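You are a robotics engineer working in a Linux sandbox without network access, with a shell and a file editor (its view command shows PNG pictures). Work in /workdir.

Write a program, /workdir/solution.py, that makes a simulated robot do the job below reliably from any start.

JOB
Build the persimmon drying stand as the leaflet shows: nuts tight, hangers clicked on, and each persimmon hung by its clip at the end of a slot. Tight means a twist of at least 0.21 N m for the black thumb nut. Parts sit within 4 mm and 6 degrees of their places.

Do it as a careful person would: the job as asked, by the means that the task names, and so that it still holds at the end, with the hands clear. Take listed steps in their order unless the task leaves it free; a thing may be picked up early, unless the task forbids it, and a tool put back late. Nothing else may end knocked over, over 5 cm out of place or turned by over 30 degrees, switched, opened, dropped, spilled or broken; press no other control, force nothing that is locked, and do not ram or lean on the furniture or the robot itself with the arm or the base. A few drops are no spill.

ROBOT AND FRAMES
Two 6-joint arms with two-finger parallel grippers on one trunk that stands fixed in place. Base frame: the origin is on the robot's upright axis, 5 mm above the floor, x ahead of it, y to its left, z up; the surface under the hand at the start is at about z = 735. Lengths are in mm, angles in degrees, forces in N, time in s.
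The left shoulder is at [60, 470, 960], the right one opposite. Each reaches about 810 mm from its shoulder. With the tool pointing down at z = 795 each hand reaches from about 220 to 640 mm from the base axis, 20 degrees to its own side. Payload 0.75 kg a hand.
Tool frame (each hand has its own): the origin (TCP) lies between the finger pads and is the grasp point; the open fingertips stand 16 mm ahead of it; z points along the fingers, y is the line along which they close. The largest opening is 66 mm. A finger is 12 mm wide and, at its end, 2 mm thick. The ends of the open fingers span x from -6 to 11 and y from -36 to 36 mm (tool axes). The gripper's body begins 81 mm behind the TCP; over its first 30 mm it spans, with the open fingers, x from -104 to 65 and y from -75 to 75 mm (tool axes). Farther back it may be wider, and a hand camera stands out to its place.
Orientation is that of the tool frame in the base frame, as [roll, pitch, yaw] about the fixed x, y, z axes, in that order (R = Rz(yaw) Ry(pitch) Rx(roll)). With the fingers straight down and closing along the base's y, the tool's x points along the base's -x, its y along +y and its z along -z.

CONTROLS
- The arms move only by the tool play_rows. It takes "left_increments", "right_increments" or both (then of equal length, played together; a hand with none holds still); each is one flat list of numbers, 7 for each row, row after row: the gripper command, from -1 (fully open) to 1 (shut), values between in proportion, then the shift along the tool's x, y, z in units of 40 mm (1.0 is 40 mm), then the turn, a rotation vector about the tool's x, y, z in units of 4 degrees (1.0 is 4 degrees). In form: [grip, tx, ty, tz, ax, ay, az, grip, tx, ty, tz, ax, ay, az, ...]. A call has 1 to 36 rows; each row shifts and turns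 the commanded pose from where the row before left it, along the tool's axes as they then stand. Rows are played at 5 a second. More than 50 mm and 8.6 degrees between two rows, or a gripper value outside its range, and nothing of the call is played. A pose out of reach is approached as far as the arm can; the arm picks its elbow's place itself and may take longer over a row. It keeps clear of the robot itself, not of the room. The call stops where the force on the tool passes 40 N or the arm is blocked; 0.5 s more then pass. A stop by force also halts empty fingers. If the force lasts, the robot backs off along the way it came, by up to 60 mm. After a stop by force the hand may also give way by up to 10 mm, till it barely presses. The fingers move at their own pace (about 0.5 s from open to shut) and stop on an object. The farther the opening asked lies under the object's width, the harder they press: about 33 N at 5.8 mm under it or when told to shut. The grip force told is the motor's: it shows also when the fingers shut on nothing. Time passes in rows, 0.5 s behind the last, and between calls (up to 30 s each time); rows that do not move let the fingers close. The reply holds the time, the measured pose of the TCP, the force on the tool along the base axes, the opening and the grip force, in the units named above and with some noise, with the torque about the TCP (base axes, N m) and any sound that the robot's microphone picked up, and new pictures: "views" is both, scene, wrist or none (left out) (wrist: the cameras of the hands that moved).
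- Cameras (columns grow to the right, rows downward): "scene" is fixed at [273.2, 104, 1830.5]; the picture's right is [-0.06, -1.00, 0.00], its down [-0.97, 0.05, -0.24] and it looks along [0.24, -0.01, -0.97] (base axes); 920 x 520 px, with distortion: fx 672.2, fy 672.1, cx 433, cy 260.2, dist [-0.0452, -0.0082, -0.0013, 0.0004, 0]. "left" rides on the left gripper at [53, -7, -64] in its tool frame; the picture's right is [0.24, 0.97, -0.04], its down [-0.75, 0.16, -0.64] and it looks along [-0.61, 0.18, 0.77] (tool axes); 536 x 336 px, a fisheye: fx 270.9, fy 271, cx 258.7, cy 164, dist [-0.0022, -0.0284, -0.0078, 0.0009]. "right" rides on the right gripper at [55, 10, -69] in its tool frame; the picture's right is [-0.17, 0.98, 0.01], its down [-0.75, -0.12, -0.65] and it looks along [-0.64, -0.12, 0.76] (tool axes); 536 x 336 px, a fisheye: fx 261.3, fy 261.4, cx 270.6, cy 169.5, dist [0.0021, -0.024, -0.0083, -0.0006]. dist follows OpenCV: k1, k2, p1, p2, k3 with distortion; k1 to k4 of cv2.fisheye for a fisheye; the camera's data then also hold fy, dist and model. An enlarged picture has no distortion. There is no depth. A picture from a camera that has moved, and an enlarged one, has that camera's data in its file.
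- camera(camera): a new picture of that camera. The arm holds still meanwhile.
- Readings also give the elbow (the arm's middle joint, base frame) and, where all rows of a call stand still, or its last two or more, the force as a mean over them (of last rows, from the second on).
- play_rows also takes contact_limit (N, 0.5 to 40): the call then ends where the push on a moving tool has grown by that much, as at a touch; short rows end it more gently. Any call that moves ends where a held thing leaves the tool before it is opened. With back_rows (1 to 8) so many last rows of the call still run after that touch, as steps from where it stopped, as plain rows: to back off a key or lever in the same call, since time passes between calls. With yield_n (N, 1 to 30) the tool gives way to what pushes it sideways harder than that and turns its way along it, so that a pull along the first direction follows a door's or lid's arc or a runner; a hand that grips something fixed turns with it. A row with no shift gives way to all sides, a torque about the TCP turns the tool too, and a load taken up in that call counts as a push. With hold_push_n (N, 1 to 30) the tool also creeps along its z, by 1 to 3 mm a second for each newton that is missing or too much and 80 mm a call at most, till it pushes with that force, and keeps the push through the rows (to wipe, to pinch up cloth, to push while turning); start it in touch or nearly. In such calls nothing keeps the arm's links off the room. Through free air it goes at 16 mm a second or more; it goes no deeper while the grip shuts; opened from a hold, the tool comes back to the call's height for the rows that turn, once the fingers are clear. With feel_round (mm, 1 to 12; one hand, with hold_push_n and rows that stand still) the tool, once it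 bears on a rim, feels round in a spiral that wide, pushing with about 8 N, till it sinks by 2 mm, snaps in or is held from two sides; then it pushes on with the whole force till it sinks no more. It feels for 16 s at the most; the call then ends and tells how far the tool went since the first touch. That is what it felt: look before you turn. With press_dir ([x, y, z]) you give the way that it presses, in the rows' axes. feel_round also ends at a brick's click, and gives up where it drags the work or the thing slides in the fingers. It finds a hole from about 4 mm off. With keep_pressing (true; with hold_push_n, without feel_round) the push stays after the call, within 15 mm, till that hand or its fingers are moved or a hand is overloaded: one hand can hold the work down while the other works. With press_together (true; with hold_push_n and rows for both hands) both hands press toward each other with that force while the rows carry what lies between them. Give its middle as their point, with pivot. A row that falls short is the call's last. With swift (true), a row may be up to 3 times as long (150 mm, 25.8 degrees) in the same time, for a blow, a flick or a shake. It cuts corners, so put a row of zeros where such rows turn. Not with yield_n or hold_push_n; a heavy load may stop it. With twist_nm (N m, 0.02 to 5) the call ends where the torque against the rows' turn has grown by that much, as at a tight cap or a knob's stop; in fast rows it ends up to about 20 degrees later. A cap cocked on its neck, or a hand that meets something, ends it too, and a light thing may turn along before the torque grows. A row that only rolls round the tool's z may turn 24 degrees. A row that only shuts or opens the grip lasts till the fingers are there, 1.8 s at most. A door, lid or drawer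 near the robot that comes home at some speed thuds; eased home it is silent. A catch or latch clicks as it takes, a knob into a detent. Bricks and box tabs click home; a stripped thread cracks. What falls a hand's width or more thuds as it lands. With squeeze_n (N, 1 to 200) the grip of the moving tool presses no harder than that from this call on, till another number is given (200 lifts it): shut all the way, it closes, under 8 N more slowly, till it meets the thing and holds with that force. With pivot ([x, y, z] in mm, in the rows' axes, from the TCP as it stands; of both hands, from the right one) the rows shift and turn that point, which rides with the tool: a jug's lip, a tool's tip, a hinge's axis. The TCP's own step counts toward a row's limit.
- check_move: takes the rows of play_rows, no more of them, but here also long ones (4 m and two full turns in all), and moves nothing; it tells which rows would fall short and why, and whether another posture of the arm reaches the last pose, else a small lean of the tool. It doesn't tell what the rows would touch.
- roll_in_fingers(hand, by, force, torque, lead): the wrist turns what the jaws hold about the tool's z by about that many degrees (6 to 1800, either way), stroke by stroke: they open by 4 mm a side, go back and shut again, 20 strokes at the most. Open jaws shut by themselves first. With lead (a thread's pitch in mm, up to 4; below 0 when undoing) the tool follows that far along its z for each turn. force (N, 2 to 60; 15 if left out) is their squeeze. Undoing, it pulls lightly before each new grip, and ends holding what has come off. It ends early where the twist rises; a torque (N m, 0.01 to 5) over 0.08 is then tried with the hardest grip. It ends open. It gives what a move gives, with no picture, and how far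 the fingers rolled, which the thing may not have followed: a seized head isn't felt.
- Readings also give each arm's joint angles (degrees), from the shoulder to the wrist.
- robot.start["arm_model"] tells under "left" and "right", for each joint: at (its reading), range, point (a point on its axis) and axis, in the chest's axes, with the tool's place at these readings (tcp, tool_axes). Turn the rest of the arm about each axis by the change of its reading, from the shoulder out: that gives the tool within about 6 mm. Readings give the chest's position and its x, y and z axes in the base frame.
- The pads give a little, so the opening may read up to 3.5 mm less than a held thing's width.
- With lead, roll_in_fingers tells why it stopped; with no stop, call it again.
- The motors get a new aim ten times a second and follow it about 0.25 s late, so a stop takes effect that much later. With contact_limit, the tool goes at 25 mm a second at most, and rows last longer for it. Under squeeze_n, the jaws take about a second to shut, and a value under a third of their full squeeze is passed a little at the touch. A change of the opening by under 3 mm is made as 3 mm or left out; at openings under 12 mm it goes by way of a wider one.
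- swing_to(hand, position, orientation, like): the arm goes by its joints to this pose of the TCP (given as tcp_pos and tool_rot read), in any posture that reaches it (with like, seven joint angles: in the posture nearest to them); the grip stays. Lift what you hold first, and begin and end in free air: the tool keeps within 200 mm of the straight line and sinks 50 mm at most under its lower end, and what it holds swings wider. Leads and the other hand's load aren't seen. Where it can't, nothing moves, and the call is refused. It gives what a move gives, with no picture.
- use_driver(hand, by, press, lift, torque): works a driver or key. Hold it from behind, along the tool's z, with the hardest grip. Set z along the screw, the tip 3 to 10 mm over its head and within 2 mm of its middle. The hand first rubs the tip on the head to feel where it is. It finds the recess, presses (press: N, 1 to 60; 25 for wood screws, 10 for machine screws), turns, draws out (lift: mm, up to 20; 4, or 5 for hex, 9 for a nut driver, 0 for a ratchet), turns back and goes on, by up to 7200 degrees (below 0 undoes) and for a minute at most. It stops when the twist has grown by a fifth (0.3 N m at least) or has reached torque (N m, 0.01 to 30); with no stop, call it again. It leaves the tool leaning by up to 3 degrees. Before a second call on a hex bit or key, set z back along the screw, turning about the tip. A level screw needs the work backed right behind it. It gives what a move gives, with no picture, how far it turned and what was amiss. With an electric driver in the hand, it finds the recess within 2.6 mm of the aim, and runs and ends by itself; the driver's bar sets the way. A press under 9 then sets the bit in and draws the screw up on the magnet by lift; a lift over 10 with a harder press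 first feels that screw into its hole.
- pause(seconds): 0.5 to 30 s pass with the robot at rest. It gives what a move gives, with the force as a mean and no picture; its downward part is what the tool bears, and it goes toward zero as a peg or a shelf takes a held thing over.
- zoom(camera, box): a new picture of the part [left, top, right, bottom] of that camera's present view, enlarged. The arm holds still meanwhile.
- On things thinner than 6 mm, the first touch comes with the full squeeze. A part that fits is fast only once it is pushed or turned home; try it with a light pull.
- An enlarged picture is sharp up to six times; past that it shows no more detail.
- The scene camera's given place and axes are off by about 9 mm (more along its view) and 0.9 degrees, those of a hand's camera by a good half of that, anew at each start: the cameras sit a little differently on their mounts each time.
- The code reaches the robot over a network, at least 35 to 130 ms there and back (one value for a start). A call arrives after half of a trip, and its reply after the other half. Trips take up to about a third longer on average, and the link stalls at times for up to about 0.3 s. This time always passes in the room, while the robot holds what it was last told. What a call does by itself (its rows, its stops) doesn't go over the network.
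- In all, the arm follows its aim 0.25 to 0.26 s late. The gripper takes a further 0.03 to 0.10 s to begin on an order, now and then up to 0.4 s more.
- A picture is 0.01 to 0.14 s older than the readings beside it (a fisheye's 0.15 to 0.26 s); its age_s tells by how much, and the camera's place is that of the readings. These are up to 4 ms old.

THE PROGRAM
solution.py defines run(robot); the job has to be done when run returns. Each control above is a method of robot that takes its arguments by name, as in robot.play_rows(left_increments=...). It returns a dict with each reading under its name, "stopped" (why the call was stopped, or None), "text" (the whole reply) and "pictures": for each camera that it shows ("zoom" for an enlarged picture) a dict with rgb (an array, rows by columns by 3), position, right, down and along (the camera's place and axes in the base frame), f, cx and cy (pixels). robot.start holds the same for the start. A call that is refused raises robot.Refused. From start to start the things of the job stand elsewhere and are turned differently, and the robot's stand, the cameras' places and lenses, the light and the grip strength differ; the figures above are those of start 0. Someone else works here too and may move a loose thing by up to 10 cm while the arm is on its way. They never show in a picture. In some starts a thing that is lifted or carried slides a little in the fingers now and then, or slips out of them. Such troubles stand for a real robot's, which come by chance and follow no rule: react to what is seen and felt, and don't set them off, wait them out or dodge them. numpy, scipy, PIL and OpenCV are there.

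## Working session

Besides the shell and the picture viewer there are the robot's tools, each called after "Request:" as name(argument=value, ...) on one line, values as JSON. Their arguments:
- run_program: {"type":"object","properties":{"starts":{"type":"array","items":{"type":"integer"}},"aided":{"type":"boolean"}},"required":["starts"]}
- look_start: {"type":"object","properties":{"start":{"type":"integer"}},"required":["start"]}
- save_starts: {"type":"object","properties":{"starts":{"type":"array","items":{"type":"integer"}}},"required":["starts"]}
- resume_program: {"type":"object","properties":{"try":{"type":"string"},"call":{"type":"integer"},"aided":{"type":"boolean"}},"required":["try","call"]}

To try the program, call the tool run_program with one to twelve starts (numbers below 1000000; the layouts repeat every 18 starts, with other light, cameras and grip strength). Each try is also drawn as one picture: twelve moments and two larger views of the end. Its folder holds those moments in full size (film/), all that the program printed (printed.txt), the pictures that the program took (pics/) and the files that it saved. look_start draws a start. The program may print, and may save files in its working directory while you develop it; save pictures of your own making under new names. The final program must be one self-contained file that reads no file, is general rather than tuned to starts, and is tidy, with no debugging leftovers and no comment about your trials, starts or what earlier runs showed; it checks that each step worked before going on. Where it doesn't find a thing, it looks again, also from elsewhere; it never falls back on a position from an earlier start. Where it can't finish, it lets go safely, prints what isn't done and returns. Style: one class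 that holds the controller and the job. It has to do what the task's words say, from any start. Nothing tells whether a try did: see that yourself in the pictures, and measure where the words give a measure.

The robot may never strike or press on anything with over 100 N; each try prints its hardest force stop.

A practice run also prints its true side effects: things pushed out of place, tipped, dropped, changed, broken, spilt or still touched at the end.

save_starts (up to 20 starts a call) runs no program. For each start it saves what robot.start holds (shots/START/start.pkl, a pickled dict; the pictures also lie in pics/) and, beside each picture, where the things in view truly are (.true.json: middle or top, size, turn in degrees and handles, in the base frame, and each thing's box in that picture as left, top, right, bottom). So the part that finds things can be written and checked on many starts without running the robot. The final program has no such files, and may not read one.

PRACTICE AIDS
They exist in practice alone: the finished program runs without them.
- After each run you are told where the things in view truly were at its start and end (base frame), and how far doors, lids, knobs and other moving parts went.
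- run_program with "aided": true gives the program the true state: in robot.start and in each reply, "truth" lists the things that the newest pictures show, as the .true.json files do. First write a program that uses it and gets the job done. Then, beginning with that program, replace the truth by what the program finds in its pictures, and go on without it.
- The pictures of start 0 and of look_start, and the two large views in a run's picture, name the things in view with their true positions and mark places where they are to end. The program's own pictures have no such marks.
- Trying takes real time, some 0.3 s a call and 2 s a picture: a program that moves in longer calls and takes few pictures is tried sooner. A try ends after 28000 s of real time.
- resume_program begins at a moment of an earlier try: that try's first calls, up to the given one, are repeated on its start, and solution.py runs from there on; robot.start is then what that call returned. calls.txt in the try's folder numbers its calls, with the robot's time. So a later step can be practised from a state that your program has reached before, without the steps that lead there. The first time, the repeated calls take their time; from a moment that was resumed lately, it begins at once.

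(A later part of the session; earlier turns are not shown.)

View /workdir/tmp/a.jpg

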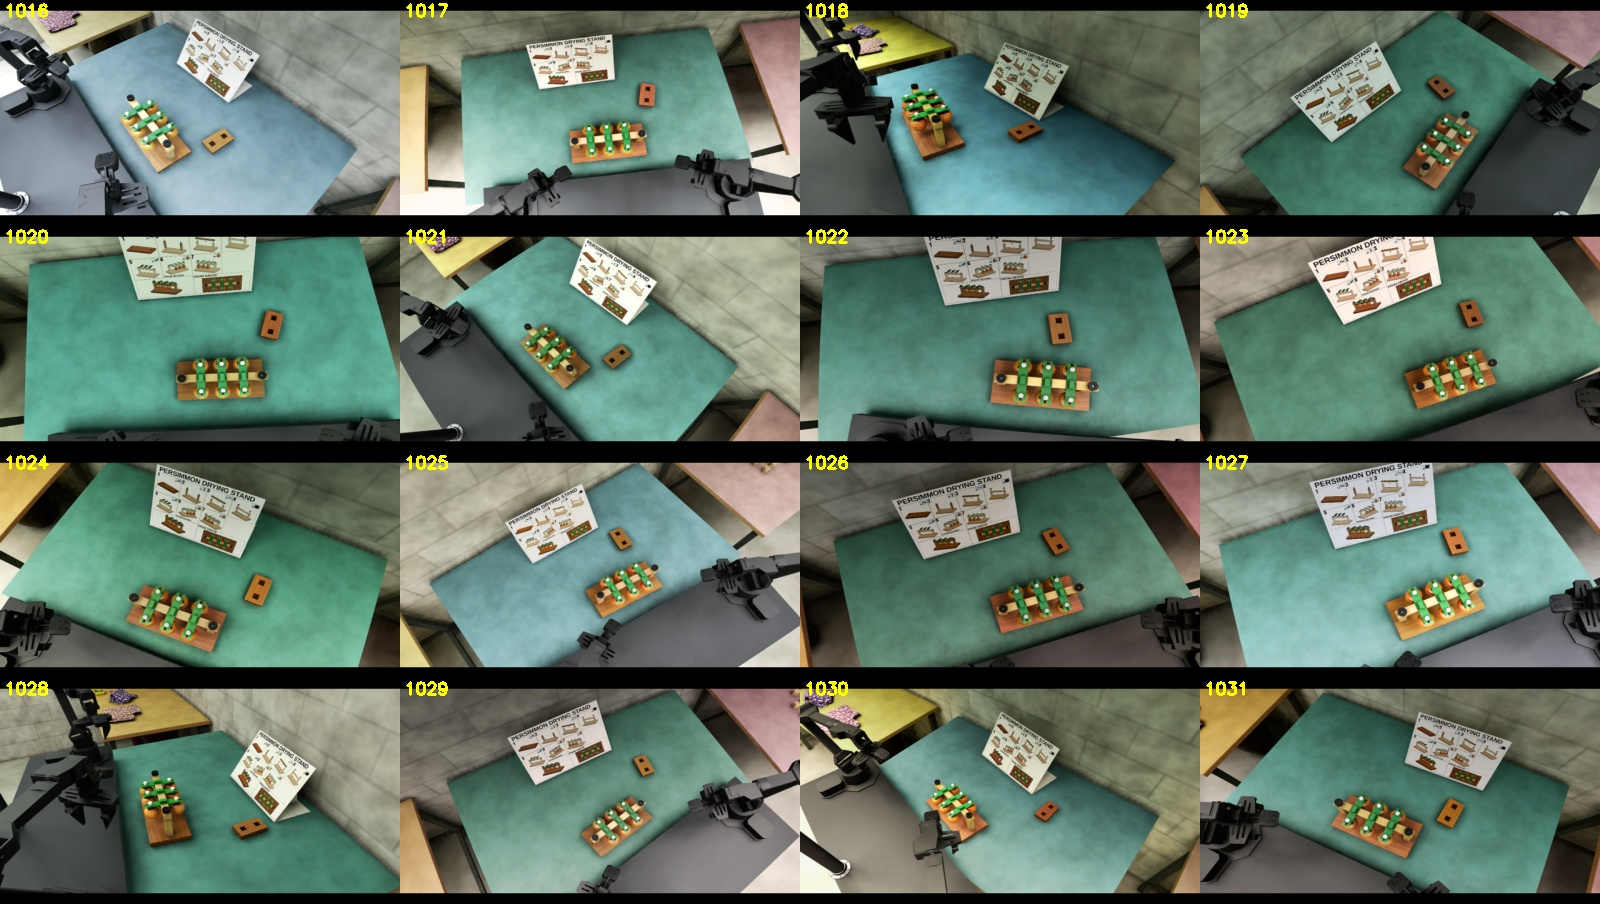

